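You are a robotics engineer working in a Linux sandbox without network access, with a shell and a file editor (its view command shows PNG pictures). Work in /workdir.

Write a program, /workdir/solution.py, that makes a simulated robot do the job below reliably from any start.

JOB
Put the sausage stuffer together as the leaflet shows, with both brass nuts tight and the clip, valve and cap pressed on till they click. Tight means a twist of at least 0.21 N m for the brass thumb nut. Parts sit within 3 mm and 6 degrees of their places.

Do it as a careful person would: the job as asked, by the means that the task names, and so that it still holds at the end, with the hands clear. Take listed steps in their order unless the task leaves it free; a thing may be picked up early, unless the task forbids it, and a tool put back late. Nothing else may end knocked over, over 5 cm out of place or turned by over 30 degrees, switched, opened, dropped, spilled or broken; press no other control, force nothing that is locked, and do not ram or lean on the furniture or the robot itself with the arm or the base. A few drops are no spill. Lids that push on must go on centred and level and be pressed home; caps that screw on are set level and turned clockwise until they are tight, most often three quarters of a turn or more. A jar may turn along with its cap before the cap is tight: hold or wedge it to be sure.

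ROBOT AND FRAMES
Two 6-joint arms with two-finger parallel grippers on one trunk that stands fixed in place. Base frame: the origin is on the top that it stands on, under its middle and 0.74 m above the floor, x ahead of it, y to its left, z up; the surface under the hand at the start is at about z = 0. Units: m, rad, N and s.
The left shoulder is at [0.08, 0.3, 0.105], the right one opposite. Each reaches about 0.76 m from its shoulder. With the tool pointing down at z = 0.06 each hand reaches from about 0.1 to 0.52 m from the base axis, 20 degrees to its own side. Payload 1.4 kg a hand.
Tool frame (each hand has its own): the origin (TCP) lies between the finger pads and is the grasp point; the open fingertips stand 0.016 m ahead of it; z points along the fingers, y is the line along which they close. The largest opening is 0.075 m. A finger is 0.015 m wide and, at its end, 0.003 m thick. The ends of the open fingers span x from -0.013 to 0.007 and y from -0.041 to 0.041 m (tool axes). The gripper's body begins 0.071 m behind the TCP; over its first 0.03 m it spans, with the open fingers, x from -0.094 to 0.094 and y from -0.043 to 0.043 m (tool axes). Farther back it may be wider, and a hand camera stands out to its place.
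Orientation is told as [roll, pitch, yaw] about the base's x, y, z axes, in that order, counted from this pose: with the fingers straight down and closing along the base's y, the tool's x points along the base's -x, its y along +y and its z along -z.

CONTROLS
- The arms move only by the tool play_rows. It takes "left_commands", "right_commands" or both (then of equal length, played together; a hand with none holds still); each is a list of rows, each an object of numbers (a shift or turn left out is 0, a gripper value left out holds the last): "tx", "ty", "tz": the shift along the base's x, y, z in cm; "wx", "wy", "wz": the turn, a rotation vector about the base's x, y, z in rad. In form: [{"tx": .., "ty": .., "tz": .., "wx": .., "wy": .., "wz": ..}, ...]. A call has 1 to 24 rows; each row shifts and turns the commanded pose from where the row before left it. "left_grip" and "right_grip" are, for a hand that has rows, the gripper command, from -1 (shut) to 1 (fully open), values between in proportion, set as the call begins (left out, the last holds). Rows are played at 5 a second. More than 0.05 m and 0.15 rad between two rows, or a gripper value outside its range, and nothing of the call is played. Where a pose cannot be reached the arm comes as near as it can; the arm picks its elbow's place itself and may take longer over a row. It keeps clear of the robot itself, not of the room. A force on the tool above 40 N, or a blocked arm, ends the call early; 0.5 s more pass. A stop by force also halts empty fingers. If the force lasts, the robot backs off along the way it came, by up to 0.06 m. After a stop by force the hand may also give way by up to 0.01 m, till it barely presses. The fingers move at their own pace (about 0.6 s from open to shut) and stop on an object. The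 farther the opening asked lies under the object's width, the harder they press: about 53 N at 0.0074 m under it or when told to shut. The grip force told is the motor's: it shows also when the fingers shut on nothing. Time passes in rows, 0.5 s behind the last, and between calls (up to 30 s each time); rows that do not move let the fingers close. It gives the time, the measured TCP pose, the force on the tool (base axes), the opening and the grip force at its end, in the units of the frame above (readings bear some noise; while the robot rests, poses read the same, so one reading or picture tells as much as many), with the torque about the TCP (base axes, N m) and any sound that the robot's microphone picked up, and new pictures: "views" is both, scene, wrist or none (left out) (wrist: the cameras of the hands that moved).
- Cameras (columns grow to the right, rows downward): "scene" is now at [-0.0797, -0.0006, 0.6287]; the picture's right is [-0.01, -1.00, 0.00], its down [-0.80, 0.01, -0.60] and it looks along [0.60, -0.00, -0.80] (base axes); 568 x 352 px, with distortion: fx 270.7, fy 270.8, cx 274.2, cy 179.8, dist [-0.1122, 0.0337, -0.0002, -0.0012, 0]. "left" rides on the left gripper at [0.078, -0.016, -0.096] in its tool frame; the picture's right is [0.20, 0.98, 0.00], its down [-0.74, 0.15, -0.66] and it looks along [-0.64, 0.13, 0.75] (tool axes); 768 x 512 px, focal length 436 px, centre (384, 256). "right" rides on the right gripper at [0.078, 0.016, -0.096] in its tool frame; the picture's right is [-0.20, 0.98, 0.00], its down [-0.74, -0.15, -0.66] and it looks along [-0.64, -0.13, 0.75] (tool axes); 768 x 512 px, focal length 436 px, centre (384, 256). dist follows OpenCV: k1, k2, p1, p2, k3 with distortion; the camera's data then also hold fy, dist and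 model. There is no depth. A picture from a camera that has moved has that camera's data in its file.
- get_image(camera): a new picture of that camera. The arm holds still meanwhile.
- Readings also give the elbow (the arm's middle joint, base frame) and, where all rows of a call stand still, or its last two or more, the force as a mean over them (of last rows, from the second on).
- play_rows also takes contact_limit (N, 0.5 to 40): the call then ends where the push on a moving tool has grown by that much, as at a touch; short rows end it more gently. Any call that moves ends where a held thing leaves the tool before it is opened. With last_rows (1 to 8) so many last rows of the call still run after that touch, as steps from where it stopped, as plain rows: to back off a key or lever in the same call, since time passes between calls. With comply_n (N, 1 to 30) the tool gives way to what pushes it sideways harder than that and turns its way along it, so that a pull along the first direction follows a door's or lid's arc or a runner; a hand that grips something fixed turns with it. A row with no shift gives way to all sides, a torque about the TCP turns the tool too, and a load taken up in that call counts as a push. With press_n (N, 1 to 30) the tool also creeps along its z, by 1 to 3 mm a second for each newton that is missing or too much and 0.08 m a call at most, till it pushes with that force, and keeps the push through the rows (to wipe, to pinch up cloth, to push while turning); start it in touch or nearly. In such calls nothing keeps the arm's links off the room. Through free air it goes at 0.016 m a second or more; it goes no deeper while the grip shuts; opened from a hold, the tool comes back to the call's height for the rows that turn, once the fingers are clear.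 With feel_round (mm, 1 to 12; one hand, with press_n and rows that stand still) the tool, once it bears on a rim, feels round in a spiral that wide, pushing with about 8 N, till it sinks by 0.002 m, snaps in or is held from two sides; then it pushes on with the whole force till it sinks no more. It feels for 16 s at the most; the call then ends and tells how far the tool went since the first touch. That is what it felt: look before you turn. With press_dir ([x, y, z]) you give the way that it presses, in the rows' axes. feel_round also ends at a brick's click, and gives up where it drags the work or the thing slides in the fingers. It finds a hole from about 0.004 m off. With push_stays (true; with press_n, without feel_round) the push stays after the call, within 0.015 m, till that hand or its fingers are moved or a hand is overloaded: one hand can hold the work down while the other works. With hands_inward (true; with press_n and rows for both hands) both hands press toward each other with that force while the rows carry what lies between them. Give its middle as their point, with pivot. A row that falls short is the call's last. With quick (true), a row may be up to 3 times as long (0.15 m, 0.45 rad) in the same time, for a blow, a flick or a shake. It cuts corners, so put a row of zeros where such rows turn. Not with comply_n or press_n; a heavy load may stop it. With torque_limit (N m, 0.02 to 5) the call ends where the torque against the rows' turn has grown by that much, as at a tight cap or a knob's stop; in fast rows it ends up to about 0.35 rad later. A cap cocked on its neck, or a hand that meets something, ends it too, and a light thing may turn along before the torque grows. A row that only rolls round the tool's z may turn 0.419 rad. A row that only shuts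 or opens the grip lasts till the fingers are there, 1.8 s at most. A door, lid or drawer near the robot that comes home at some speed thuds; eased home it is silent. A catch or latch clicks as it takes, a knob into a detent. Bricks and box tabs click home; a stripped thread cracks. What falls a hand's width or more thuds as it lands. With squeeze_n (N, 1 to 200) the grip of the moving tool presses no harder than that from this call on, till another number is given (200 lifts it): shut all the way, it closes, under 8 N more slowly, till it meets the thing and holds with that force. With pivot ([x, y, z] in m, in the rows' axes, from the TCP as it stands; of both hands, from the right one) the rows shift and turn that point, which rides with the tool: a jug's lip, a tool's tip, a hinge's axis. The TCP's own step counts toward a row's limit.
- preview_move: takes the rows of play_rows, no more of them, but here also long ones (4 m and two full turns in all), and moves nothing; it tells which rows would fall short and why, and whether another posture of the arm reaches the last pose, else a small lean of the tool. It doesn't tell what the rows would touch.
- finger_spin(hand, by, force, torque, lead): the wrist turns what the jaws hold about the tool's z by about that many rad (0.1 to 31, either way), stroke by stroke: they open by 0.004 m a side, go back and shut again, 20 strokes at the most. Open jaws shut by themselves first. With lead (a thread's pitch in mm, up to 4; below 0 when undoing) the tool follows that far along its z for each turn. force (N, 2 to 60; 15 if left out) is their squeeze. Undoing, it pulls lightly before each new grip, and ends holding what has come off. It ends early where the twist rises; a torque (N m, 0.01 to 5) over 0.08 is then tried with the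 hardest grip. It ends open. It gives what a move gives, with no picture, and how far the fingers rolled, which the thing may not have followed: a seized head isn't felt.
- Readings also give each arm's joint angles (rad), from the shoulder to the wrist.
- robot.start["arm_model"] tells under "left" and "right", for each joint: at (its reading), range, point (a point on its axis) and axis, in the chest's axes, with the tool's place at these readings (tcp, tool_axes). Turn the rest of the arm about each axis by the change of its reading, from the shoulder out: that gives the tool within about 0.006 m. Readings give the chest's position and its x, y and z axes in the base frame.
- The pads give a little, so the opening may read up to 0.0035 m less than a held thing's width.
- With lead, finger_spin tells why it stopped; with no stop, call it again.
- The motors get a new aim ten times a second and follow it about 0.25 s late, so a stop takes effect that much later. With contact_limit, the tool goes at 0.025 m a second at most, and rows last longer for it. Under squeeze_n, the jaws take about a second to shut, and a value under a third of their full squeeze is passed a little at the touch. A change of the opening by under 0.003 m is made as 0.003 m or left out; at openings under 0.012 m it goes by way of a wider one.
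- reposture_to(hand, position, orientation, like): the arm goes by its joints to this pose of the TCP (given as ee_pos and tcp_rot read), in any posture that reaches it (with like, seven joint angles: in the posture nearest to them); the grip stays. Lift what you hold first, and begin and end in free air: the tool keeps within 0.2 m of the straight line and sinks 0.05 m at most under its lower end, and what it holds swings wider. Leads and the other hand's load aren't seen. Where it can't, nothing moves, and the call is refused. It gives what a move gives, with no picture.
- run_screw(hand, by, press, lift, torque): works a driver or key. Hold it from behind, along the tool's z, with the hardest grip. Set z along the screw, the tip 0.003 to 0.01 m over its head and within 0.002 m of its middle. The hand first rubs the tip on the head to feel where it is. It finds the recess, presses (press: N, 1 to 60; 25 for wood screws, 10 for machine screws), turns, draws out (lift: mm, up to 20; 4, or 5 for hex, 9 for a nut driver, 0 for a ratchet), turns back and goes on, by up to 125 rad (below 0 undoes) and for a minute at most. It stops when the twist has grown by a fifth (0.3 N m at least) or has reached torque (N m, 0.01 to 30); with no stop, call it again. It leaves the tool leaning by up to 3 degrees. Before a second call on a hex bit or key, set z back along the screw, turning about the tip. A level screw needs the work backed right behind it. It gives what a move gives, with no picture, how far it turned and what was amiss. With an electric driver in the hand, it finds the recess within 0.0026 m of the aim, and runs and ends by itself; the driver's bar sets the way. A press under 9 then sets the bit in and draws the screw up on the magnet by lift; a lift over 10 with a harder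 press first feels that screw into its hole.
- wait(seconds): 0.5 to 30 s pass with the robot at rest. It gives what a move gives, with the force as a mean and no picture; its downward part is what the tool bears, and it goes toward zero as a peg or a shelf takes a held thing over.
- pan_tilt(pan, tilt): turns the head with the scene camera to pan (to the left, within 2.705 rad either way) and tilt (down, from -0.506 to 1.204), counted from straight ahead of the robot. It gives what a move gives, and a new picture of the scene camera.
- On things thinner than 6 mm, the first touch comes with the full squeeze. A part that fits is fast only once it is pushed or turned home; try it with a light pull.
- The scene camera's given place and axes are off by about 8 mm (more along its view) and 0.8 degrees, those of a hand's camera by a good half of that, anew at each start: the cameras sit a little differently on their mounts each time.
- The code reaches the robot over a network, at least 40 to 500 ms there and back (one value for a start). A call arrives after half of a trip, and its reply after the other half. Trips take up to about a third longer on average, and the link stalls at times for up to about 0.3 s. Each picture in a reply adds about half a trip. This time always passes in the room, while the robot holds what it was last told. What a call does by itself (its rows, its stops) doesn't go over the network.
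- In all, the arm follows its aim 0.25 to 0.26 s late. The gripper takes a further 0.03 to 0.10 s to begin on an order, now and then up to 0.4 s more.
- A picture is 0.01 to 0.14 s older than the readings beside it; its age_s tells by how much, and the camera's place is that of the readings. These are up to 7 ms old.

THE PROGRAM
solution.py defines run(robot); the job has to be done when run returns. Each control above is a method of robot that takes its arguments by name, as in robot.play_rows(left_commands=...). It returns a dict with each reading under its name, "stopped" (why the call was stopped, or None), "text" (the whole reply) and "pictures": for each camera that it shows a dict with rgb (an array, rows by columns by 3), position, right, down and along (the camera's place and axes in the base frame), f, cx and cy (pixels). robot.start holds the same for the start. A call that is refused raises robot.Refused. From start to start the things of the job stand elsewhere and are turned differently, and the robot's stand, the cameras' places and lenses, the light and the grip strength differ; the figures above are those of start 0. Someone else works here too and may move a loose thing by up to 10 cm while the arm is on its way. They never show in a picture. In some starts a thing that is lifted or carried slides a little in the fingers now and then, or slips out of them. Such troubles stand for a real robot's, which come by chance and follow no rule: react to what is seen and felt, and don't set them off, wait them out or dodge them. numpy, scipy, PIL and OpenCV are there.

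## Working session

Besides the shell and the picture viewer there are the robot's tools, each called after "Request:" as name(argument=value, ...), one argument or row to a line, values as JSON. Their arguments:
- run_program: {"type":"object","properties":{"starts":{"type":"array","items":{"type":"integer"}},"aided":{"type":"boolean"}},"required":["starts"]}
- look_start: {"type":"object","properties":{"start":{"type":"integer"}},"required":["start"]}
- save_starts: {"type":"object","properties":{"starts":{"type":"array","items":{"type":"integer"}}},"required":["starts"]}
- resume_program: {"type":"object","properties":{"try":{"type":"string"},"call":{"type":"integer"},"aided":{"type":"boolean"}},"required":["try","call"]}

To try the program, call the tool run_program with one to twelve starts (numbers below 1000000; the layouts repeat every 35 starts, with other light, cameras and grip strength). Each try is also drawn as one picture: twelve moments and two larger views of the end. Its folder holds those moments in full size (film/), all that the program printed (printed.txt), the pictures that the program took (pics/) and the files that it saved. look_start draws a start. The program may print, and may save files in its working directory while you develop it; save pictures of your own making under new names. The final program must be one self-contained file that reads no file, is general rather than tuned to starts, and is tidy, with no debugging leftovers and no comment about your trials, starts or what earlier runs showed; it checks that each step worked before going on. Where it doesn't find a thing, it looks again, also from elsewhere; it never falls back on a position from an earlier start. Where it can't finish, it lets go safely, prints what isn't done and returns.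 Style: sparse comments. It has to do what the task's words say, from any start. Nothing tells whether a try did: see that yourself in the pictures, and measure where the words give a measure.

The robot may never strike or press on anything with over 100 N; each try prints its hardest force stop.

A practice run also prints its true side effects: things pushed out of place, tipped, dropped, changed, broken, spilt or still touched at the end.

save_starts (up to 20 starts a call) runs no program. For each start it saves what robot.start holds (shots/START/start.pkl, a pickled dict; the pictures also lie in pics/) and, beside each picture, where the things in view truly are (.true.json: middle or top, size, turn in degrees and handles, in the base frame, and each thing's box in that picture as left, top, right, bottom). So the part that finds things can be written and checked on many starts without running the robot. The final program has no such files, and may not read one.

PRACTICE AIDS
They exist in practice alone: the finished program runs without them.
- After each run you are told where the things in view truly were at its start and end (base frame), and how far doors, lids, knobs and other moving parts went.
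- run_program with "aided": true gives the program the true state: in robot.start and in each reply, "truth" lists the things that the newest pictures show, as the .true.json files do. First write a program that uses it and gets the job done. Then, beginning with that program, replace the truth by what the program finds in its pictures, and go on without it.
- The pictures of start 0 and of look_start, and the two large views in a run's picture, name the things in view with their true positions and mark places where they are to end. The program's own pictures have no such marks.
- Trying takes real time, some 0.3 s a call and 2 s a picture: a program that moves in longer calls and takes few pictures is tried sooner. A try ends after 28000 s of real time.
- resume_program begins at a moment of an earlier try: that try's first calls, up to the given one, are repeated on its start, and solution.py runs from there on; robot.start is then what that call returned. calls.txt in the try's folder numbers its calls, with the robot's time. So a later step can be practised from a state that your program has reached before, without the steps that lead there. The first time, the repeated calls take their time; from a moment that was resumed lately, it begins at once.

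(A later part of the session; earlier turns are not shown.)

```bash
cd /workdir && cat src/i_find.py; sed -n 1,400p src/h_world.py
```

```text
# ---------------------------------------------------------------- finding things

HOLDERS = dict(rod=(-0.105, 0, 0.0105), valve=(-0.0525, 0, 0.017))
MISTAKABLE = {RED: (RED, MEAT), MEAT: (RED, MEAT, STEEL), WHITE: (WHITE, STEEL), STEEL: (WHITE, STEEL, MEAT),
              WOOD: (WOOD, BRASS), BRASS: (BRASS,), BLUE: (BLUE,), BLACK: (BLACK, HOLE)}
# The least edge support, colour match and clear surroundings on which a body counts as found
CREDIBLE = dict(frame=(0.52, 0.5, 0.5), leaflet=(0.56, 0.5, 0), board=(0.53, 0.45, 0.7), barrel=(0.5, 0.2, 0.7),
                yoke=(0.68, 0.2, 0.7), piston=(0.62, 0.5, 0.65), crank=(0.55, 0.3, 0.65), pan=(0.54, 0.45, 0.7),
                horn=(0.62, 0.45, 0.7), clip=(0.63, 0.25, 0.8), rod=(0.54, 0.2, 0.85), cap=(0.7, 0.35, 0.75),
                nut=(0.52, 0.5, 0.7), valve=(0.47, 0.5, 0.7))
CLOSE, EDGE = 0.42, 0.72
Candidate = collections.namedtuple('Candidate', 'T shift turn seen')


def grown(mask, steps):
    return ndimage.distance_transform_edt(~mask) <= steps if mask.any() else mask


class Finder:
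    """Looks for bodies in one picture, wherever and however they may lie, and charts the table."""

    def __init__(self, world, picture, camera):
        self.world, self.picture, self.camera, self.outlines = world, picture, camera, {}
        self.view, self.eye = inv(camera.T), camera.T[:3, 3]
        self.robot = picture.valid[::2, ::2] == 0
        for arm in world.arms:
            balls = [link_balls(arm.side, arm.angles), [(*(shoulder(arm.side) - z * EZ), 0.055) for z in (0, 0.06)]]
            if camera is not arm.camera:
                balls.append(placed_balls(arm.T, hand_balls(arm.gap_mm)[-6:]))
            balls = np.concatenate(balls)
            self.robot |= picture.discs(apply(self.view, balls[:, :3]), balls[:, 3])
            self.robot |= grown(picture.silhouette(hand_mesh(arm.gap_mm), self.view @ arm.T), 2)
        self.innocent = np.maximum(picture.materials[TABLE], self.explained())

    def outline(self, body, colours=None):
        if (body, colours) not in self.outlines:
            self.outlines[body, colours] = self.picture.silhouette(body.shape.mesh, self.view @ body.T, colours)
        return self.outlines[body, colours]

    def explained(self, but=()):
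        return np.any([self.robot] + [self.outline(body) for body in self.world.known if body.kind not in but], 0)

    def on_plane(self, pixel, height):
        ray = self.picture.rays(pixel) @ self.view[:3, :3]
        return self.eye + ray * (height - self.eye[2]) / min(ray[2], -0.05)

    def shelf(self, body, pixel):
        """The height of the assembly behind a pixel, if a small part that shows there would lie on it; else 0."""
        ray, fitted = self.picture.rays(pixel), [other for other in self.world.known if other.fitted]
        depth = min([np.inf] + [other.shape.mesh.first_hit(self.view @ other.T, ray[None])[0] for other in fitted])
        height = self.eye[2] + min(depth, 2) * (ray @ self.view[:3, 2])
        return height if height > 0.035 and body.shape.mesh.radius < 0.035 else 0

    def on_ray(self, T, point, pixel):
        """A pose moved over the table until one of its points shows at a pixel."""
        return shifted(T, self.on_plane(pixel, apply(T, point)[2]) - apply(T, point))

    def blobs(self, body):
        """Middles and radii, in pixels, of the unexplained patches that have a body's colour and about its size."""
        picture, mesh, key = self.picture, body.shape.mesh, body.shape.key
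        if body.kind == 'leaflet':
            spots = self.world['frame'].middle * EY + [(0.6, y, mesh.centre[2]) for y in (-0.12, 0.12)]
            return [(pixel, 130) for pixel in picture.project(apply(self.view, spots)) if picture.contains(pixel)]
        mask = (picture.materials[key] > 0.4) & ~self.robot
        for other in self.world.known:
            earlier = KINDS.index(other.kind) <= KINDS.index(body.kind)
            beneath = (body.kind, other.kind, other.fitted) in (('barrel', 'leaflet', False), ('horn', 'pan', True))
            if (other.fitted or earlier) and not beneath:
                mask &= ~grown(self.outline(other, (PAPER, *MISTAKABLE[key])), 1.5)
        mask = cv2.morphologyEx(mask.astype(np.uint8), cv2.MORPH_CLOSE, np.ones((3, 3)))
        _, _, stats, middles = cv2.connectedComponentsWithStats(mask)
        found, level = [], apply(body.shape.rests[0], body.shape.key_point)[2]
        for pixels, middle in zip(4 * stats[1:, cv2.CC_STAT_AREA], 2 * middles[1:] + 0.5):
            spot = self.on_plane(middle, level + self.shelf(body, middle))
            distance = norm(spot - self.eye)
            misfit = abs(np.log(pixels * (distance / picture.f) ** 2 / (mesh.area[mesh.colours == key].sum() / 4)))
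            if misfit > 2 or not 0.04 < spot[0] < 0.8 or abs(spot[1]) > 0.75:
                continue
            ring = apply(self.view, spot + (mesh.radius + 0.012) * ALL_ROUND[:, 0])
            apart = self.innocent[picture.half_size_index(ring)].mean()
            if apart > 0.6 and misfit < 1.2:
                body.glimpses.append((spot * (1, 1, 0), apart ** 2 * np.exp(-misfit ** 2)))
            if apart > 0.4 and distance < CLOSE + 1.5 * mesh.radius + (self.camera is self.world.head):
                found.append((misfit - 2 * apart, middle, np.sqrt(pixels / np.pi)))
        return [blob[1:] for blob in sorted(found, key=lambda blob: blob[0])[:4]]

    def ways_to_lie(self, body, pixel):
        """A body's possible poses at a pixel, and how sure their level (mm) and their tilt (degrees) are."""
        flat = resting_poses(body.shape, np.zeros((1, 3)), body.shape.rests, 360 if body.kind == 'piston' else 15)
        spot, shelf = self.on_plane(pixel, 0.015), self.shelf(body, pixel)
        if body.kind == 'leaflet':
            return flat[flat[:, 0, 1] > 0.85], 4, 2
        if shelf:
            return shifted(flat, shelf * EZ), 5, 8
        for base, levels in ((self.world['board'], (0, 0.011)), (self.world['frame'], (0, 0.012, 0.024))):
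            if base.known and body.shape.mesh.radius < 0.06:
                if base.shape.distance(apply(inv(base.T), [(*spot[:2], 0.01)]))[0] < body.shape.mesh.radius + 0.006:
                    leaning = [pose(0.004 * EZ, rot(25 * DEG * R[0])) @ flat[0] for R in ALL_ROUND[::3]]
                    ways = [shifted(flat, level * EZ) for level in levels]
                    if body.kind == 'horn':
                        ways += [ways[-1][:24] @ pose(R=ry(roll * DEG) @ rx(-5 * DEG)) for roll in (-30, 30)]
                    return np.concatenate([leaning, *ways]), 3.5, 8
        return flat, 0.4, 0.4

    def riders(self, body, T):
        return [(other.shape.mesh, self.view @ T @ inv(body.T) @ other.T) for other in self.world.riders(body)]

    def blockers(self, body, T):
        return self.world.blockers(self.camera.T, body, *self.world.riders(body)) + self.riders(body, T)

    def slide(self, body, T, reach):
        """The best match of a pose that is moved over the table by some pixels and turned a little, and that pose."""
        template = Template(self.picture, body.shape, self.view @ T, self.blockers(body, T))
        if not template.usable:
            return 0, T
        middle = template.points.mean(0)
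        poses = [turned(T, angle * DEG * EZ, apply(T, middle)) for angle in (0, -5, 5)]
        scores = np.array([template.scores(self.picture, self.view @ P, reach) for P in poses])
        k, y, x = np.unravel_index(scores.argmax(), scores.shape)
        pixel = self.picture.project(apply(self.view @ T, middle)) + 2 * np.array([x - reach, y - reach])
        return scores.max(), self.on_ray(poses[k], middle, pixel)

    def fit(self, body, T, level, tilt):
        shift, turn = (6, 6, level), (tilt, tilt, 8)
        guess = self.camera.guess().inverse() @ Guess(T)
        covariance = self.world.belief.covariance(guess) + upright_spread(T, body.shape, shift, turn)
        seen = Sighting(self.picture, body.shape, guess.T, covariance, self.blockers(body, T), guess.T, 10)
        return Candidate(T, shift, turn, seen)

    def candidates(self, body, pixel, radius):
        """Fits of the ways to lie that match a patch of colour about as well as the best one."""
        shape, reach = body.shape, int(min(0.4 * radius + 4, PAD - 5))
        ways, level, tilt = self.ways_to_lie(body, pixel)
        matches = [self.slide(body, self.on_ray(T, shape.key_point, pixel), reach) for T in ways]
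        least = max(max(score for score, _ in matches) - 0.1, 0.35)
        return [self.fit(body, self.slide(body, T, 4)[1], level, tilt) for score, T in matches if score > least]

    def rib_runs(self):
        """The best run of ribs in each level direction and upright: its share of ribs and the rod's poses there."""
        def marks_at(points):
            points = apply(self.view, points)
            return rib_marks(self.picture, points) * (norm(points) < CLOSE + 0.06)

        middle, across = self.on_plane(self.picture.c * (1, 0.7), 0.011), np.arange(-0.25, 0.25, 0.003)
        grid = np.stack(np.meshgrid(np.arange(-0.25, 0.25, RIB_STEP), across, 0), -1)[:, :, 0]
        ways = pose(R=ry(np.array([90, -90]) * DEG)) @ pose(-RIBS_MIDDLE * EZ)
        for T in pose(middle, rz(np.arange(30) * 6 * DEG)):
            shares = cv2.blur(marks_at(apply(T, grid)), (round(RIBS_LENGTH / RIB_STEP), 3),
                              borderType=cv2.BORDER_CONSTANT)
            yield shares.max(), T @ pose(grid.reshape(-1, 3)[shares.argmax()] - 0.005 * EZ) @ ways
        feet = middle * (1, 1, 0) + np.array(list(itertools.product(across, across, [0])))
        heights = RIBS_MIDDLE + np.arange(-RIBS_LENGTH / 2, RIBS_LENGTH / 2, RIB_STEP)
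        shares = marks_at(feet[:, None] + heights[:, None] * EZ).mean(1)
        shares = cv2.blur(shares.reshape(len(across), -1), (3, 3))
        yield shares.max(), pose(feet[[shares.argmax()]])

    def ribbed(self, rod):
        """Fits of the rod where a run of its ribs shows on the table, best first."""
        runs = list(self.rib_runs())
        runs = [max(runs[:-1], key=lambda run: run[0]), runs[-1]]
        note('ribbed', *[x for share, ways in runs for x in (share, ways[0, :3, 3] / MM)])
        fits = []
        for T in (self.slide(rod, T, 4)[1] for share, ways in runs for T in ways if share > 0.15):
            gaps = [other.shape.distance(apply(inv(other.T) @ T, rod.shape.cloud)).min() for other in self.world.known]
            fits.append(self.fit(rod, T, *((4, 6) if min(gaps) < 3 * MM else (0.4, 0.4))))
        note('fits', *[str(fit.seen) + ' ev %.0f' % fit.seen.evidence for fit in fits])
        return sorted((fit for fit in fits if fit.seen.support > 0.3), key=lambda fit: -fit.seen.evidence)

    def credible(self, body, seen, leniency):
        """Whether a fit is good, mostly in view, and surrounded by bare table or by what is known."""
        picture, T = self.picture, self.camera.T @ seen.T
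        inside = np.any([picture.silhouette(*item) for item in [(body.shape.mesh, seen.T), *self.riders(body, T)]], 0)
        band = grown(inside, 2 + 3 * picture.coarseness) & ~grown(inside, 1)
        apart = self.innocent[band].mean()
        shown = seen.length / Edges(picture, body.shape.mesh, seen.T, self.riders(body, T), True).length.sum()
        note('candidate', body, seen, shown, apart, self)
        least = np.r_[CREDIBLE[body.kind], 0.65 if body.shape.sites else 0.5] * (1 - 0.25 * leniency)
        least[0] += (0.05 * sum(norm(apply(T, body.shape.mesh.centre) - ghost) < 0.02 for ghost in body.ghosts)
                     - 0.1 * (self.camera is self.world.head))
        return (np.array([seen.support, seen.colour, apart, shown]) > least).all() and seen.surprise < 20

    def identify(self, body, leniency):
        blobs = [] if body.kind == 'rod' else self.blobs(body)
        if self.camera is self.world.head and KINDS.index(body.kind) >= KINDS.index('piston'):
            return
        groups = [self.candidates(body, *blob) for blob in blobs]
        if body.kind in HOLDERS and self.world['board'].known:
            groups.append([self.fit(body, self.world['board'].T @ pose(HOLDERS[body.kind]), 0.5, 2)])
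        if body.step and body.step.tried and body.step.parent.known:
            groups.append([self.fit(body, shifted(body.step.seat, t * body.step.entry * body.step.out), 4, 3)
                           for t in (0, 0.5, 1)])
        groups = [sorted((c for c in group if c.seen.length), key=lambda c: -c.seen.evidence) for group in groups]
        groups = [group for group in groups if group and self.credible(body, group[0].seen, leniency)]
        if body.kind == 'rod' and self.world['board'].known and not groups:
            groups = [group for group in [self.ribbed(body)] if group]
        if groups:
            self.adopt(body, *max(groups, key=lambda group: group[0].seen.merit))

    def adopt(self, body, best, *others):
        world = self.world
        body.set_down(best.T, np.multiply(best.shift, (3, 3, 1)), best.turn)
        world.belief.absorb(self.camera.guess().inverse() @ body.guess(), best.seen.information, best.seen.pull)
        self.view, self.eye, self.outlines = inv(self.camera.T), self.camera.T[:3, 3], {}
        self.innocent = np.maximum(self.innocent, self.outline(body))
        pixel = self.picture.project(apply(self.view @ body.T, body.shape.key_point))
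        body.rivals = [(0, inv(body.T) @ self.on_ray(other.T, body.shape.key_point, pixel)) for other in others]
        body.sights = [] if self.camera is world.head else [unit(body.middle - self.eye)]
        world.reconsider(self.picture, self.camera, body)
        if body.kind == 'piston':
            body.loosen(spread(0, (0, 0, 100)))
            world.find_vent(self.picture, self.camera, body)
        note('FOUND', body.kind, body.middle / MM, best.seen, len(body.rivals))
        for other in world.known:
            if KINDS.index(other.kind) > KINDS.index(body.kind) and not other.fitted and body.shape.sites:
                if body.shape.distance(apply(inv(body.T) @ other.T, other.shape.cloud)).mean() < 4 * MM:
                    other.lose()
        near = norm(GROUND - body.middle * (1, 1, 0)) - body.shape.mesh.radius
        world.clutter[near < 0.03] = np.minimum(world.clutter[near < 0.03], 1)

    def review(self, body):
        """Tries all ways to lie once more against a body that is well in view."""
        picture, mesh, T = self.picture, body.shape.mesh, self.view @ body.T
        shown, whole = Edges(picture, mesh, T, self.blockers(body, body.T)), Edges(picture, mesh, T, [], True)
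        if shown.length.sum() < 0.55 * whole.length.sum() or norm(body.middle - self.eye) > CLOSE + mesh.radius:
            return
        body.sights.append(unit(body.middle - self.eye))
        if body.kind != 'rod' and body.middle[2] < body.shape.mesh.radius + 0.02:
            others = self.candidates(body, picture.project(apply(T, body.shape.key_point)), 0)
            body.rivals += [(-1.2 * RIVAL_MARGIN, inv(body.T) @ other.T) for other in others]
< truncated lines 232-339 >
...belief, self.step, self.daring = robot, Filter(), None, 0
        self.arms = [Arm(self, name, robot.start) for name in ('left', 'right')]
        self.head = Camera(self.belief, Picture(robot.start['pictures']['scene']).told, spread(8, 0.8))
        self.bodies = [Body(self.belief, kind) for kind in KINDS]
        self.relief, self.paper = np.zeros(GROUND.shape[:2]), np.zeros(GROUND.shape[:2], bool)
        self.unseen, self.clutter = np.ones_like(self.relief), np.ones_like(self.relief)
        self.parts = [body for body in self.bodies if body.kind not in ('leaflet', 'board')]
        self.mishaps, self.searched = [], []

    def __getitem__(self, kind):
        return self.bodies[KINDS.index(kind)]

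    @property
    def known(self):
        return [body for body in self.bodies if body.known]

    def riders(self, body):
        return [other for other in self.known if other is not body and other.rides_on(body)]

    @property
    def midline(self):
        return self['frame'].known * self['frame'].middle[1]

    @property
    def floor(self):
        """How high the hands keep on their ways: above all that has not been found."""
        heights = [body.shape.corners[:, 2].max() + 0.02 for body in self.bodies
                   if not body.known and body.kind != 'leaflet']
        return max([CRUISING_FLOOR, *heights])

    def other(self, arm):
        return self.arms[arm is self.arms[0]]

    def dare(self):
        """Makes do with less room from now on."""
        self.daring = min(self.daring + 1.5 * MM, 3 * MM)

    def call(self, control, **arguments):
        try:
            reply = getattr(self.robot, control)(**arguments)
        except self.robot.Refused as refusal:
            raise Trouble(f'{control} was refused: {refusal}')
        if 'time_s' in reply:
            for arm in self.arms:
                arm.read(reply)
        if self.step and re.search('heard:.*(click|snap)', reply['text']):
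            self.step.clicked = self.step.clicks and self.step.tried
        return reply

    def blockers(self, camera, *but):
        """The meshes that may hide things from a camera, posed in its frame."""
        items = [(hand_mesh(arm.gap_mm), arm.T) for arm in self.arms]
        items += [(body.shape.mesh, body.T) for body in self.known if body not in but]
        view = inv(camera)
        return [(mesh, view @ T) for mesh, T in items]

    def find_mount(self, arm, data):
        """Finds where a hand's camera sits, from the fingers that it shows."""
        picture = Picture(data)
        arm.camera.balance(picture, picture.silhouette(hand_mesh(arm.gap_mm), inv(arm.camera.local)))
        fingers = Shape(finger_lofts(arm.width, np.r_[[0.7 * FINGER[0] + 0.3 * FINGER[1]], FINGER[1:]]))
        guess = arm.camera.guess().inverse() @ arm.calibration.guess()
        seen = sight(picture, fingers, guess.T, self.belief.covariance(guess), [])
        if seen and seen.support > 0.3:
            self.belief.absorb(guess, seen.information, seen.pull)

    def picture(self, arm):
        picture = Picture(self.call('get_image', camera=arm.name)['pictures'][arm.name])
        arm.moved_to(picture.told @ inv(arm.told_mount))
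        hand = picture.silhouette(hand_mesh(arm.gap_mm), inv(arm.camera.local))
        arm.camera.balance(picture, hand)
        if not arm.held:
            picture.blank(hand)
        return picture

    def sight(self, picture, camera, body, shift=np.eye(4), slack=0):
        guess = camera.guess().inverse() @ body.guess() @ shift
        return sight(picture, body.shape, guess.T, self.belief.covariance(guess) + slack, self.blockers(camera.T, body))

    def upsets(self, body):
        """The ways in which a body may have moved unnoticed, each as a shift and a covariance."""
        still = np.eye(4)
        for arm in self.arms:
            if body is arm.held:
                slides = [(pose(-drop * MM * body.T[2, :3]), body.upright_spread(0.5, 1) + arm.sliding(2, 5))
                          for drop in (-10, -5, 5, 10, 15, 21)]
                return [(still, body.upright_spread(3, 8)), *slides,
                        (still, body.upright_spread(1, 3) + arm.sliding(12, 20))]
        if body.parent is None:
            return [(still, body.upright_spread((6, 6, 0.3), (0.5, 0.5, 6)))]
        return [] if body.locked or body.fitted else [(still, body.upright_spread(3, 4))]

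    def regain(self, picture, camera, frame):
        """Sights the frame as if it or the arm had been knocked, and keeps that doubt only if it then shows well."""
        before = self.belief.P.copy()
        camera.parent.bend(6)
        frame.loosen(frame.upright_spread((3, 3, 0.1), (0.1, 0.1, 2)))
        seen = self.sight(picture, camera, frame)
        note('      regain', 'frame', seen, False, True)
        if seen and seen.support > 0.55 and frame.shows_in(seen):
            return seen
        self.belief.P = before
        return None

    def measure(self, picture, camera, body, in_focus):
        """Fits a body in a picture and takes the result in. Gives whether it was seen."""
        seen, upset = self.sight(picture, camera, body), None
        if seen is None or 0 < seen.length < (40 if in_focus else 120):
            return False
        if body.kind == 'frame' and camera is not self.head and seen.length > 500 and not body.shows_in(seen):
            seen = self.regain(picture, camera, body) or seen
        there, held = body.shows_in(seen), isinstance(body.parent, Calibration)
        if in_focus and (not there or held and seen.support < 0.6):
            there = there or body.shows_in(seen, 0.8)
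            bar = seen.merit + (0.05 if not (there and held) else 0.25 if body.kind == 'rod' else 0.16)
            size = picture.f * body.shape.mesh.radius / norm(body.middle - camera.T[:3, 3])
            ample = max(min(2.5 * size, 250), 0.7 * seen.length)
            for way in self.upsets(body):
                other = self.sight(picture, camera, body, *way)
                if other and other.length > ample and body.shows_in(other) and other.merit > bar:
                    seen, upset, bar, there = other, way, other.merit + 0.01, True
        note('      saw' if there else '      MISSED', body.kind, seen, bool(upset), in_focus)
        if upset:
            body.put(body.guess() @ upset[0], upset[1], body.parent)
        if there:
            self.belief.absorb(camera.guess().inverse() @ body.guess(), seen.information, seen.pull)
            if body.kind == 'piston':
                self.find_vent(picture, camera, body)
        return there

    def find_vent(self, picture, camera, piston):
        plugged = self['valve'].locked
        blockers = self.blockers(camera.T, self['valve'] if plugged else None)
        turn = vent_turn(picture, inv(camera.T) @ piston.T, blockers, plugged)
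        if turn is not None:
            note('      vent' if abs(turn) < 5 * DEG else 'VENT', turn / DEG, plugged)
            piston.loosen(spread(0, (0, 0, 3 * turn / DEG * (abs(turn) > 4 * DEG))))
            firmness = np.eye(6)[5] / ((12 if plugged else 1) * DEG) ** 2
            self.belief.absorb(camera.guess().inverse() @ piston.guess(), np.diag(firmness), firmness * turn)

    def follow_ribs(self, picture, camera, rod):
        arm = self.arms[self.arms[1].held is rod]
        slip = rod_slip(picture, inv(camera.T) @ rod.T, arm.grasped, rod.local[1, :3], self.blockers(camera.T, rod))
        if slip is not None:
            note('RIBS', twist_between(np.eye(4), slip))
            rod.put(rod.guess() @ slip, arm.sliding(2, 5), rod.parent)
            arm.grasped = np.minimum(apply(inv(slip), arm.grasped)[2], 0.126) * EZ

    def reconsider(self, picture, camera, body):
        """Weighs the rival ways in which a body may lie and drops the worst. Gives whether another has won."""
        guess, blockers, ways = camera.guess().inverse() @ body.guess(), self.blockers(camera.T, body), []
        for lead, relative in [(0, np.eye(4)), *body.rivals]:
            prior = guess @ relative
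            covariance = self.belief.covariance(prior) + upright_spread(body.T @ relative, body.shape, *RIVAL_SLACK)
            seen = (len(body.rivals) < 5 and sight(picture, body.shape, prior.T, covariance, blockers)
                    or Sighting(picture, body.shape, prior.T, covariance, blockers, prior.T, 10))
            ways.append((lead + seen.evidence, relative, seen))
        own, kept = ways[0], []
        for way in sorted(ways, key=lambda way: -way[0]):
            if all(body.shape.angle_between(way[2].T, other[2].T) > 12 * DEG for other in kept):
                kept.append(own if body.shape.angle_between(way[2].T, own[2].T) < 12 * DEG else way)
        top, relative, seen = kept[0]
        if camera is self.head:
            kept = [(max(score, top - RIVAL_MARGIN / 2), T, fit) for score, T, fit in kept]
        elif not body.shows_in(seen):
            return False
        body.rivals = [(score - top, inv(relative) @ T) for score, T, _ in kept[1:] if score > top - RIVAL_MARGIN]
        note('rivals', body.kind, 'switched' * (seen is not own[2]), [int(way[0] - top) for way in kept[1:4]], len(body.rivals))
        if seen is not own[2]:
            body.put(body.guess() @ relative, 0)
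            body.loosen(body.upright_spread(*RIVAL_SLACK))
        return seen is not own[2]

    def vacated(self, picture, camera, body):
        """Whether bare table shows where a loose body should be."""
        guess = camera.guess().inverse() @ body.guess()
        vague = np.trace(self.belief.covariance(guess)[:3, :3]) > body.shape.mesh.radius ** 2 / 3
        if body.parent or body.kind == 'rod' or vague:
            return False
        points, colours, areas = showing_patches(picture, body.shape, guess.T, self.blockers(camera.T, body))
        areas = areas * (colours == body.shape.key)
        bare = picture.material_at(TABLE, apply(guess.T, points))
        return (areas.sum() > 50 and len(points) > 0.12 * len(body.shape.patches[0])
                and bare @ areas > (0.45 if body.kind in ('frame', 'board') else 0.75) * areas.sum())

    def lose(self, body):
        note('LOST', body.kind)
        if not body.known:
            return
        if body.doubtful:
            body.ghosts.append(body.middle)
        self.unseen = np.maximum(self.unseen, 0.03 + np.exp(-(norm(GROUND - body.middle) / 0.15) ** 2))
        self.searched = [item for item in self.searched if norm(item[0] - body.middle) > 0.15]
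        body.lose()

    def look(self, arm, *focus):
        """Takes a picture, updates all that it shows and gives the bodies that were found."""
        self.latest = picture = self.picture(arm)
        for held in (a.held for a in self.arms if a.held):
            held.loosen(spread(0.2, (0.25, 0.25, 1.5 if held.kind == 'piston' else 0.25)))
            if held.kind == 'rod':
                self.follow_ribs(picture, arm.camera, held)
        found = set()
        for body in sorted(self.known, key=lambda b: (b.kind == 'leaflet', bool(b.rivals), b.kind == 'board')):
            if body.kind == 'leaflet' and not found:
                break
            there = self.measure(picture, arm.camera, body, body in focus)
            if body.rivals and self.reconsider(picture, arm.camera, body):
                there = self.measure(picture, arm.camera, body, body in focus)
            if there:
                found.add(body)
        for body in self.known:
            twins = [other for other in self.known if other.kind == body.kind and other is not body
                     and norm(other.middle - body.middle) < 0.012 and body.parent is None]
            if twins or body not in found and self.vacated(picture, arm.camera, body):
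                self.lose(body)
        return found

    def altitude(self, tools, opening, load=None):
        """How far a hand and its load are above the table and its clutter."""
        balls = placed_balls(tools, loaded_hand(opening, load))
        return (balls[..., 2] - balls[..., 3] - ground_value(self.relief, balls)).min(-1)

    def clearance(self, arm, tools, opening, load=None, ignore=(), others=None, taper=0.0, berth=0.03):
        """The least gap that an arm, its hand and its load leave at each tool pose; wide gaps count as FAR.

        With a taper, gaps count for less the farther they are from the fingertips, as a turn of the tool uses them up.
        """
        if len(tools) > 60:
            return np.concatenate([self.clearance(arm, batch, opening, load, ignore, others, taper, berth)
                                   for batch in np.array_split(tools, len(tools) // 50 + 1)])
        angles, hand = inverse(arm.side, tools), loaded_hand(opening, load)
        balls = np.concatenate([placed_balls(tools, hand), link_balls(arm.side, angles)[:, 2:]], 1)
        weights = 1 / (1 + taper * np.clip(np.r_[norm(hand[:, :3]), np.ones(16)] - 0.02, 0, 0.1))
        centres, radii = np.ascontiguousarray(np.moveaxis(balls[..., :3], -1, 0)), balls[..., 3]
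        lows, highs = centres - radii, centres + radii
        coarse = np.flatnonzero((hand[:, 3] > 5 * MM) | (np.arange(len(hand)) % 8 == 0))
        guard = guard_gap(arm.side, angles, balls[:, coarse], balls[:, -12:]) + 0.012
        gap = np.min([np.full(len(tools), FAR), (lows[2] * weights).min(1), TABLE_DEPTH - highs[0].max(1),
                      np.maximum(0.22 * guard, guard - 0.021),
                      *(0.2 * norm((angles - q) * JOINT_WEIGHT) - 0.02 for q in arm.barred + arm.crowded)], 0)

        def near(points, margin):
            low, high = points.min(0)[:, None] - margin, points.max(0)[:, None] + margin
            rows = np.flatnonzero(((bounds[1] > low) & (bounds[0] < high)).all(0))
            i, j = np.nonzero(((highs[:, rows] > low[..., None]) & (lows[:, rows] < high[..., None])).all(0))
            return rows[i], j

        bounds, other = (lows.min(2), highs.max(2)), self.other(arm)
        others = np.array([other.T] if others is None else others)
        for theirs in (link_balls(other.side, inverse(other.side, others)).reshape(-1, 4),
                       placed_balls(others, hand_balls(other.gap_mm)).reshape(-1, 4)):
            i, j = near(theirs[:, :3], theirs[:, 3].max() + berth + 0.025)
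            d, k = cKDTree(theirs[:, :3]).query(centres[:, i, j].T, distance_upper_bound=0.12 + berth)
            np.minimum.at(gap, i, d - radii[i, j] - np.r_[theirs[:, 3], 0][k] - berth)
        for body in self.bodies:
            if body.known and body not in ignore and body.parent is not arm.calibration:
                T = body.T
                i, j = near(apply(T, body.shape.corners), 0.025)
                if len(i):
                    d = body.shape.distance(apply(inv(T), centres[:, i, j].T)) - radii[i, j]
                    np.minimum.at(gap, i, (d - (0.004 if body.kind == 'leaflet' else 0)) * weights[j])
        return gap
```

```bash
cd /workdir && awk '$2>1560 && $2<1800' runs/047_start479/calls.txt | awk '{printf "%s:%s:%s  ", $1,$2,substr($4,1,4)} END{print ""}' | fold -w 200 | head -30; ls runs/047_start479/pics | grep png | wc -l; ls runs/047_start479/pics | sort -n | tail -12; cat runs/047_start479/pics/$(ls runs/047_start479/pics | sort -n | grep json | tail -1); ls runs/047_start480/film
```

```text
1013:1563.5:play  1014:1564.3:repo  1015:1565.9:play  1016:1566.0:prev  1017:1566.0:prev  1018:1567.6:play  1019:1567.7:get_  1020:1569.9:play  1021:1569.9:get_  1022:1572.0:play  1023:1573.8:play  10
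24:1574.8:play  1025:1574.9:get_  1026:1576.8:prev  1027:1581.2:play  1028:1581.9:repo  1029:1583.5:play  1030:1583.6:prev  1031:1583.7:get_  1032:1584.2:get_  1033:1585.8:play  1034:1585.9:get_  1035
:1586.5:get_  1036:1588.2:play  1037:1589.6:play  1038:1590.4:repo  1039:1590.4:get_  1040:1591.0:get_  1041:1592.4:play  1042:1595.6:play  1043:1595.6:get_  1044:1596.2:get_  1045:1596.7:get_  1046:1
597.6:prev  1047:1602.1:play  1048:1602.9:repo  1049:1604.4:play  1050:1604.5:prev  1051:1604.6:prev  1052:1606.0:play  1053:1606.0:get_  1054:1608.4:play  1055:1608.5:get_  1056:1610.5:play  1057:161
2.1:play  1058:1613.1:play  1059:1613.2:get_  1060:1614.9:prev  1061:1619.3:play  1062:1620.1:repo  1063:1621.7:play  1064:1621.8:prev  1065:1621.8:get_  1066:1622.3:get_  1067:1624.1:play  1068:1624.
2:get_  1069:1624.8:get_  1070:1626.5:play  1071:1627.9:play  1072:1629.2:play  1073:1630.0:repo  1074:1630.1:get_  1075:1630.6:get_  1076:1631.9:play  1077:1635.2:play  1078:1635.3:get_  1079:1635.9:
get_  1080:1636.3:get_  1081:1637.2:prev  1082:1641.6:play  1083:1642.4:repo  1084:1644.0:play  1085:1644.1:prev  1086:1644.1:prev  1087:1645.5:play  1088:1645.6:get_  1089:1647.7:play  1090:1647.8:ge
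t_  1091:1649.9:play  1092:1651.7:play  1093:1652.6:play  1094:1652.7:get_  1095:1654.5:prev  1096:1658.9:play  1097:1659.7:repo  1098:1661.2:play  1099:1661.3:prev  1100:1661.4:get_  1101:1661.9:get_
  1102:1663.8:play  1103:1663.8:get_  1104:1664.4:get_  1105:1666.2:play  1106:1667.5:play  1107:1668.3:repo  1108:1668.4:get_  1109:1669.0:get_  1110:1670.3:play  1111:1673.5:play  1112:1673.6:get_  
1113:1674.3:get_  1114:1674.7:get_  1115:1675.7:prev  1116:1680.1:play  1117:1680.9:repo  1118:1682.5:play  1119:1682.6:prev  1120:1682.7:prev  1121:1684.2:play  1122:1684.3:get_  1123:1686.5:play  11
24:1686.5:get_  1125:1688.7:play  1126:1690.5:play  1127:1691.5:play  1128:1691.5:get_  1129:1693.3:prev  1130:1697.7:play  1131:1698.4:repo  1132:1700.0:play  1133:1700.1:prev  1134:1700.1:get_  1135
:1700.7:get_  1136:1702.5:play  1137:1702.7:get_  1138:1703.3:get_  1139:1705.0:play  1140:1706.4:play  1141:1707.2:repo  1142:1707.2:get_  1143:1707.8:get_  1144:1709.2:play  1145:1712.4:play  1146:1
712.4:get_  1147:1713.0:get_  1148:1713.5:get_  1149:1714.4:prev  1150:1718.8:play  1151:1719.6:repo  1152:1721.1:play  1153:1721.2:prev  1154:1721.3:prev  1155:1722.7:play  1156:1722.7:get_  1157:172
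4.9:play  1158:1725.0:get_  1159:1727.1:play  1160:1728.9:play  1161:1729.8:play  1162:1729.9:get_  1163:1731.6:prev  1164:1737.1:play  1165:1738.2:play  1166:1739.0:repo  1167:1740.6:play  1168:1740.
7:prev  1169:1740.7:get_  1170:1741.2:get_  1171:1743.0:play  1172:1743.0:get_  1173:1743.6:get_  1174:1745.2:play  1175:1746.6:play  1176:1747.4:repo  1177:1747.5:get_  1178:1748.0:get_  1179:1749.3:
play  1180:1752.5:play  1181:1752.5:get_  1182:1753.2:get_  1183:1753.6:get_  1184:1754.5:prev  1185:1759.9:play  1186:1761.1:play  1187:1761.9:repo  1188:1763.5:play  1189:1763.6:prev  1190:1763.6:pr
ev  1191:1765.2:play  1192:1765.2:get_  1193:1767.5:play  1194:1767.5:get_  1195:1769.7:play  1196:1771.4:play  1197:1772.4:play  1198:1772.5:get_  1199:1774.2:prev  1200:1778.6:play  1201:1779.4:repo
  1202:1781.0:play  1203:1781.1:prev  1204:1781.1:get_  1205:1781.6:get_  1206:1783.4:play  1207:1783.5:get_  1208:1784.1:get_  1209:1785.8:play  1210:1787.2:play  1211:1787.9:repo  1212:1788.0:get_  
1213:1788.6:get_  1214:1789.9:play  1215:1793.1:play  1216:1793.2:get_  1217:1793.8:get_  1218:1794.2:get_  1219:1795.1:prev  1220:1799.5:play  
463
1637_left.json
1637_left.png
1638_right.json
1638_right.png
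1641_left.json
1641_left.png
1642_right.json
1642_right.png
1645_left.json
1645_left.png
1646_right.json
1646_right.png
{"position": [0.1559, -0.0268, 0.149], "right": [-0.4537, 0.7013, 0.5498], "down": [0.2277, -0.5053, 0.8324], "along": [0.8616, 0.5028, 0.0695], "f": 436.4, "cx": 384.0, "cy": 256.0, "age_s": 0.075}00_0s.png
01_195s.png
02_839s.png
03_1515s.png
04_2363s.png
05_3021s.png
06_3940s.png
07_5011s.png
08_5804s.png
09_6532s.png
10_7345s.png
11_7752s.png
```

```bash
cd /workdir && cat src/g_motion.py; sed -n 228,270p src/i_find.py; sed -n 1,75p src/h_world.py
```

```text
# ---------------------------------------------------------------- moving an arm

TOOL_DOWN = np.diag([-1.0, 1, -1])
ROW_KEYS = ('tx', 'ty', 'tz', 'wx', 'wy', 'wz')
JOINT_WEIGHT = np.array([1.0, 1.0, 0.8, 0.5, 0.45, 0.3])
# By how much each joint trails its aim, how much that varies, and how far a load pulls it off (rad)
FRICTION = np.array([1.0, 2.0, 3.0, 8.5, 5.5, 7.0]) * 1e-3
SCATTER = np.array([1.0, 2.5, 3.0, 3.5, 2.5, 3.0]) * 1e-3
DROOP = np.array([1, 6, 10, 30, 20, 10]) * 1e-3
STIFFNESS = np.array([250, 300, 300, 30, 22, 12])


class Trouble(Exception):
    pass


class Missing(Trouble):
    def __init__(self, body):
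        super().__init__(f'the {body.kind} is not where it was')
        self.body = body


def within_limits(q):
    if np.maximum(LOW - q, q - HIGH).max() > 0.12:
        raise Trouble('a pose is out of reach')
    return np.clip(q, LOW + 0.005, HIGH - 0.005)


class Arm:
    """Drives one soft arm so that its true tool, as calibrated, follows poses in the base frame."""

    def __init__(self, world, name, start):
        self.world, self.name, self.side = world, name, 1 if name == 'left' else -1
        self.calibration = Calibration(world.belief, self.side, inverse(self.side, self.told_pose(start)))
        self.read(start)
        self.told_mount = inv(self.told_pose(start)) @ Picture(start['pictures'][name]).told
        self.camera = Camera(world.belief, self.told_mount, spread(4.5, 0.3), self.calibration)
        self.aim, self.bias, self.doubt = self.q, np.zeros(6), SCATTER ** 2
        self.held, self.grasped, self.held_width = None, None, 0
        self.barred, self.crowded = [], []

    def told_pose(self, reply):
        roll, pitch, yaw = reply[self.name + '_tcp_rot']
        return pose(reply[self.name + '_ee_pos'], rz(yaw) @ ry(pitch) @ rx(roll) @ TOOL_DOWN)

    def moved_to(self, told):
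        self.calibration.moved_to(inverse(self.side, told))

    def read(self, reply):
        self.moved_to(self.told_pose(reply))
        self.width, self.joints = reply[self.name + '_width'], reply[self.name + '_joint angles']
        self.force, self.torque = (np.array(reply[f'{self.name}_ft_{key}']) for key in ('force', 'torque'))

    @property
    def q(self):
        return self.calibration.q

    @property
    def T(self):
        return self.calibration.T

    @property
    def angles(self):
        return inverse(self.side, self.T)

    @property
    def gap_mm(self):
        return round(self.width / MM)

    @property
    def load(self):
        return apply(self.held.local, self.held.shape.cloud) if self.held else None

    @property
    def empty(self):
        return self.width < min(0.45 * self.held_width, 4 * MM)

    def play(self, aims, **options):
        """Sends joint aims as rows; gives the reason if the robot stopped early."""
        poses = [forward(self.side, self.aim)]
        for q in aims:
            poses += line(poses[-1], forward(self.side, q), 0.048, 0.145)
        for k in range(0, len(poses) - 1, 24):
            reply = self.world.call('play_rows', **self.rows(poses[k:k + 25]), **options)
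            stopped = reply['stopped'] or ('a row fell short' if 'out of reach' in reply['text'] else None)
            if stopped:
                self.relax()
                return stopped
        self.aim = aims[-1]
        return None

    def rows(self, poses):
        steps = [np.r_[100 * (B[:3, 3] - A[:3, 3]), rotvec(B[:3, :3] @ A[:3, :3].T)] for A, B in zip(poses, poses[1:])]
        return {self.name + '_commands': [dict(zip(ROW_KEYS, step.round(5).tolist())) for step in steps]}

    def allowed(self, poses):
        """Asks the robot's guard against self-collision about a way, and remembers the posture that it bars."""
        poses = np.array(poses)[np.unique(np.linspace(len(poses) - 1, 0, 24).round().astype(int))]
        aims = within_limits(np.array([self.aim] + [self.calibration.reading_for(T) + self.bias for T in poses]))
        verdict = self.world.call('preview_move', **self.rows(forward(self.side, aims)))['text']
        short = re.search(r'\(row (\d+)', verdict)
        if short:
            note('barred', self.name, verdict[:200])
            postures = self.crowded if 'other arm' in verdict else self.barred
            postures.append(inverse(self.side, poses[int(short[1]) - 1]))
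        return not short

    def command(self, aim):
        """Sets the aim outright; rows only add to what the robot was last told."""
        self.aim = np.clip(aim, LOW + 0.005, HIGH - 0.005)
        T = forward(self.side, self.aim)
        R = T[:3, :3] @ TOOL_DOWN
        angles = np.arctan2(R[2, 1], R[2, 2]), -np.arcsin(R[2, 0]), np.arctan2(R[1, 0], R[0, 0])
        try:
            self.world.call('reposture_to', hand=self.name, position=T[:3, 3].tolist(),
                            orientation=np.array(angles).tolist(), like=self.joints)
        except Trouble:
            note('RELAX', __import__('sys').exc_info()[1])
            self.doubt = self.doubt + DROOP ** 2

    def relax(self):
        """Puts the aim, which a stop leaves unknown, where the arm is."""
        self.command(self.q + self.bias)

    def follow(self, poses, **options):
        return self.steer([self.calibration.reading_for(T) for T in poses], **options)

    def cruise(self, path, **options):
        """Follows a long way and sets the aim anew near its end, as the robot's sum of the rows drifts."""
        if len(path) > 6:
            start, stopped = self.q, self.follow(path[:-3], rest=0, free=False, **options)
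            if stopped:
                return stopped
            self.command(self.aim)
            self.doubt, path = self.doubt + (DROOP * min(norm(self.q - start), 0.5)) ** 2, path[-3:]
        return self.follow(path, **options)

    def steer(self, readings, rest=2, wait=0, free=True, **options):
        """Moves through free air, leading each joint by its friction and learning its lasting error."""
        aims, start, last = [], self.q, self.q
        lead = np.clip(self.aim - self.q - self.bias, -FRICTION, FRICTION)
        for q in readings:
            lead = lead + (FRICTION * np.sign(q - last) - lead) * np.minimum(abs(q - last) / 0.001, 1)
            aims.append(within_limits(q + self.bias + lead))
            last = q
        stopped = self.play([self.aim] * wait + aims + aims[-1:] * rest, **options)
        if free and not stopped:
            self.doubt = self.doubt + (0.35 * SCATTER) ** 2 + (DROOP * min(norm(self.q - start), 0.5)) ** 2
            gain = self.doubt / (self.doubt + SCATTER ** 2 + FRICTION ** 2 * (abs(self.q - start) < SCATTER))
            self.bias += gain * (self.aim - self.q - lead - self.bias)
            self.doubt *= 1 - gain
        return stopped

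    def glide(self, goal, step=0.012, **options):
        return self.follow(line(self.T, goal, step), **options)

    def retreat(self, goal, step=0.006, **options):
        """Glides toward a pose as far as the joints allow."""
        way = line(self.T, goal, step)
        room = self.calibration.room(inverse(self.side, np.array(way)))
        count = np.argmax(np.r_[room < min(self.calibration.room(self.angles), -0.03), True])
        return self.follow(way[:count], **options) if count else None

    def miss(self, goal, point):
        return apply(goal, point) - apply(self.T, point)

    def settle(self, goal, point=np.zeros(3), within=0.7 * MM, tries=4, **options):
        for _ in range(tries):
            if norm(self.miss(goal, point)) < within and norm(twist_between(self.T, goal)[3:]) < 0.8 * DEG:
                break
            if self.glide(goal, **options):
                break

    def lean(self, base, force, point):
        """Offsets the aim so that the joints' springs push a point of the tool with a force, and no other way."""
        points, axes, T = chain(self.side, self.q)
        aim = base + np.cross(axes, apply(T, point) - points[:6]) @ force / STIFFNESS
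        return self.play([np.clip(q, LOW + 0.005, HIGH - 0.005) for q in ((self.aim + aim) / 2, aim, aim, aim)])

    def jaws(self, opening, squeeze=200):
        return {'squeeze_n': squeeze, self.name + '_grip': 2 * min(opening / FULL_OPENING, 1) - 1}

    def grip(self, opening, squeeze=200):
        self.play([self.aim], **self.jaws(opening, squeeze))

    def sliding(self, shift, turn):
        """The covariance of the held part's twist if it slides and swings between the pads."""
        lever = adjoint(pose(self.grasped, inv(self.held.local)[:3, :3]))
        return lever @ spread((shift, 0.1, shift), (0.2 * turn, turn, 0.2 * turn)) @ lever.T

    def changed_load(self):
        self.calibration.shake(0.7)
        self.doubt = self.doubt + DROOP ** 2
        body.sights.append(unit(body.middle - self.eye))
        if body.kind != 'rod' and body.middle[2] < body.shape.mesh.radius + 0.02:
            others = self.candidates(body, picture.project(apply(T, body.shape.key_point)), 0)
            body.rivals += [(-1.2 * RIVAL_MARGIN, inv(body.T) @ other.T) for other in others]
            if self.world.reconsider(picture, self.camera, body):
                self.world.measure(picture, self.camera, body, True)

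    def chart(self):
        """Notes which parts of the table have been seen, and which of them bear something unknown."""
        world, picture = self.world, self.picture
        cells = picture.half_size_index(apply(self.view, GROUND))
        plain = (picture.materials[TABLE] > 0.3) & (picture.cues[:BINS, PAD:-PAD, PAD:-PAD].max(0) < EDGE)
        free, bare = ~grown(self.explained(), 4)[cells], ndimage.uniform_filter(plain * 1.0, 5)[cells] > 0.7
        close = (norm(GROUND - self.eye) < CLOSE) & ~grown(self.explained(but=('board', 'frame'))[cells], 2)
        world.clutter[free] = np.where(bare, 0, world.clutter + 1)[free]
        world.unseen[~grown(~(free & bare), 2)] *= 0.1
        if self.camera is world.head:
            world.paper[free] = picture.materials[PAPER][cells][free] > 0.4
        else:
            world.unseen[close] *= 0.35
        tall = (ndimage.uniform_filter(world.paper * 1.0, (15, 7)) > 0.6) & (GROUND[..., 0] > 0.53)
        dense = ndimage.binary_opening(ndimage.uniform_filter((world.clutter > 1) * 1.0, 5) > 0.4, np.ones((3, 3)))
        cluttered = grown(dense, 1)
        for body in world.known:
            if body.shape.mesh.radius < 0.05:
                cluttered &= norm(GROUND - body.middle * (1, 1, 0)) > body.shape.mesh.radius + 0.012
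        outskirts = (GROUND[..., 0] > 0.5) & (abs(GROUND[..., 1] - world.midline) > 0.62)
        world.relief = np.maximum((grown(tall, 4) | outskirts) * TALL_HEIGHT, cluttered * CLUTTER_HEIGHT)


def scan(world, picture, camera, leniency=0, found=()):
    finder = Finder(world, picture, camera)
    for body in world.bodies:
        if not body.known:
            finder.identify(body, leniency)
        elif body in found and (body.doubtful or body.kind == 'board' and not world['rod'].known):
            finder.review(body)
    finder.chart()


# ---------------------------------------------------------------- the scene

KINDS = ('frame', 'leaflet', 'board', 'barrel', 'yoke', 'piston', 'crank', 'pan', 'horn', 'clip', 'rod', 'cap',
         'nut', 'nut', 'valve')
LEAST_SUPPORT = dict(rod=0.3, barrel=0.38, pan=0.38, crank=0.38, nut=0.38, leaflet=0.35)
LEAST_COLOUR = dict(rod=0, barrel=0.05, pan=0, crank=0.1)
FAR = 0.06
RIVAL_SLACK, RIVAL_MARGIN = ((3, 3, 0.3), (0.4, 0.4, 8)), 28
CRUISING_FLOOR, CLUTTER_HEIGHT, TALL_HEIGHT, TABLE_DEPTH, GROUND_CELL = 0.035, 0.032, 0.28, 0.735, 0.01
GROUND = np.stack(np.meshgrid(np.arange(0, 80), np.arange(-75, 76), 0, indexing='ij'), -1)[:, :, 0] * GROUND_CELL
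PARKED = np.array([-0.5, -0.35, 1.2, 1.2, 1.57, 0])


def loaded_hand(opening, load):
    balls = hand_balls(round(opening / MM))
    return balls if load is None else np.r_[balls, np.c_[load, np.full(len(load), 1.5 * MM)]]


def ground_value(grid, points):
    cells = np.round((points[..., :2] - GROUND[0, 0, :2]) / GROUND_CELL).astype(int)
    cells = np.clip(cells, 0, np.array(grid.shape) - 1)
    return grid[cells[..., 0], cells[..., 1]]


def upright_spread(T, shape, shift, turn):
    """A twist covariance from deviations along and about the base's axes, at a body's middle."""
    A = adjoint(inv(T) @ pose(apply(T, shape.mesh.centre)))
    return A @ spread(shift, turn) @ A.T


class Body(Node):
    def __init__(self, belief, kind):
        super().__init__(belief, np.eye(4), spread(1, 1))
        self.kind, self.shape, self.known, self.fitted = kind, shapes()[kind], False, False
        self.origin, self.step, self.inspections, self.locked = None, None, 0, False
        self.rivals, self.sights, self.ghosts, self.glimpses = [], [], [], []

    @property
    def middle(self):
        return apply(self.T, self.shape.mesh.centre)

    def upright_spread(self, shift, turn):
        return upright_spread(self.T, self.shape, shift, turn)

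    def shows_in(self, seen, share=1.0):
        least = share * LEAST_SUPPORT.get(self.kind, 0.42) + 0.13 * seen.latitude
        return (seen.support >= least and seen.surprise < 28 * share ** 4
                and (self.parent is not None or seen.support > 0.6 or seen.colour >= LEAST_COLOUR.get(self.kind, 0.2)))

    @property
    def doubtful(self):
        """Whether it has yet to be reviewed from another side, or might lie in another way."""
        twice = any(a @ b < np.cos(20 * DEG) for a, b in itertools.combinations(self.sights, 2))
        unturned = self.kind == 'piston' and self.belief.covariance(self.guess())[5, 5] > (20 * DEG) ** 2
        return self.kind != 'leaflet' and self.parent is None and (bool(self.rivals) or unturned or not twice)

    def covers(self, spot):
        return self.kind != 'board' and norm((apply(self.T, self.shape.cloud) - spot)[:, :2]).min() < 0.015

    def lose(self):
        self.put(self.guess(), 0)
        self.known, self.rivals, self.sights, self.glimpses, self.inspections = False, [], [], [], 0

    def set_down(self, T, shift, turn):
        self.put(Guess(T), 0)
        self.loosen(self.upright_spread(shift, turn))
        self.known = True


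class World:
    def __init__(self, robot):
        self.robot, self.belief, self.step, self.daring = robot, Filter(), None, 0
        self.arms = [Arm(self, name, robot.start) for name in ('left', 'right')]
```

```bash
cd /workdir && ls runs/047_start479/pics | grep png | sort -n | awk -F_ '$1>1040 && $1<1130' | tr '\n' ' '; python3 - <<'E'
import cv2,glob,os,numpy as np
fs=sorted(glob.glob('runs/047_start479/pics/*.png'),key=lambda f:int(os.path.basename(f).split('_')[0]))
fs=[f for f in fs if 1085<=int(os.path.basename(f).split('_')[0])<=1160][:16]
ims=[]
for f in fs:
    im=cv2.resize(cv2.imread(f),(400,267)); cv2.putText(im,os.path.basename(f),(5,20),0,0.6,(0,255,255),2); ims.append(im)
while len(ims)%4: ims.append(0*ims[0])
cv2.imwrite('/tmp/m.png',np.vstack([np.hstack(ims[i:i+4]) for i in range(0,len(ims),4)]))
E
```

```text
1041_left.png 1047_left.png 1048_right.png 1050_left.png 1051_right.png 1054_left.png 1055_right.png 1058_left.png 1059_right.png 1060_scene.png 1068_left.png 1070_left.png 1074_left.png 1080_left.png 1081_right.png 1083_left.png 1084_right.png 1088_left.png 1089_right.png 1092_left.png 1093_right.png 1094_scene.png 1102_left.png 1104_left.png 1108_left.png 1114_left.png 1115_right.png 1117_left.png 1118_right.png 1123_left.png 1124_right.png 1127_left.png 1128_right.png 1129_scene.png 
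```

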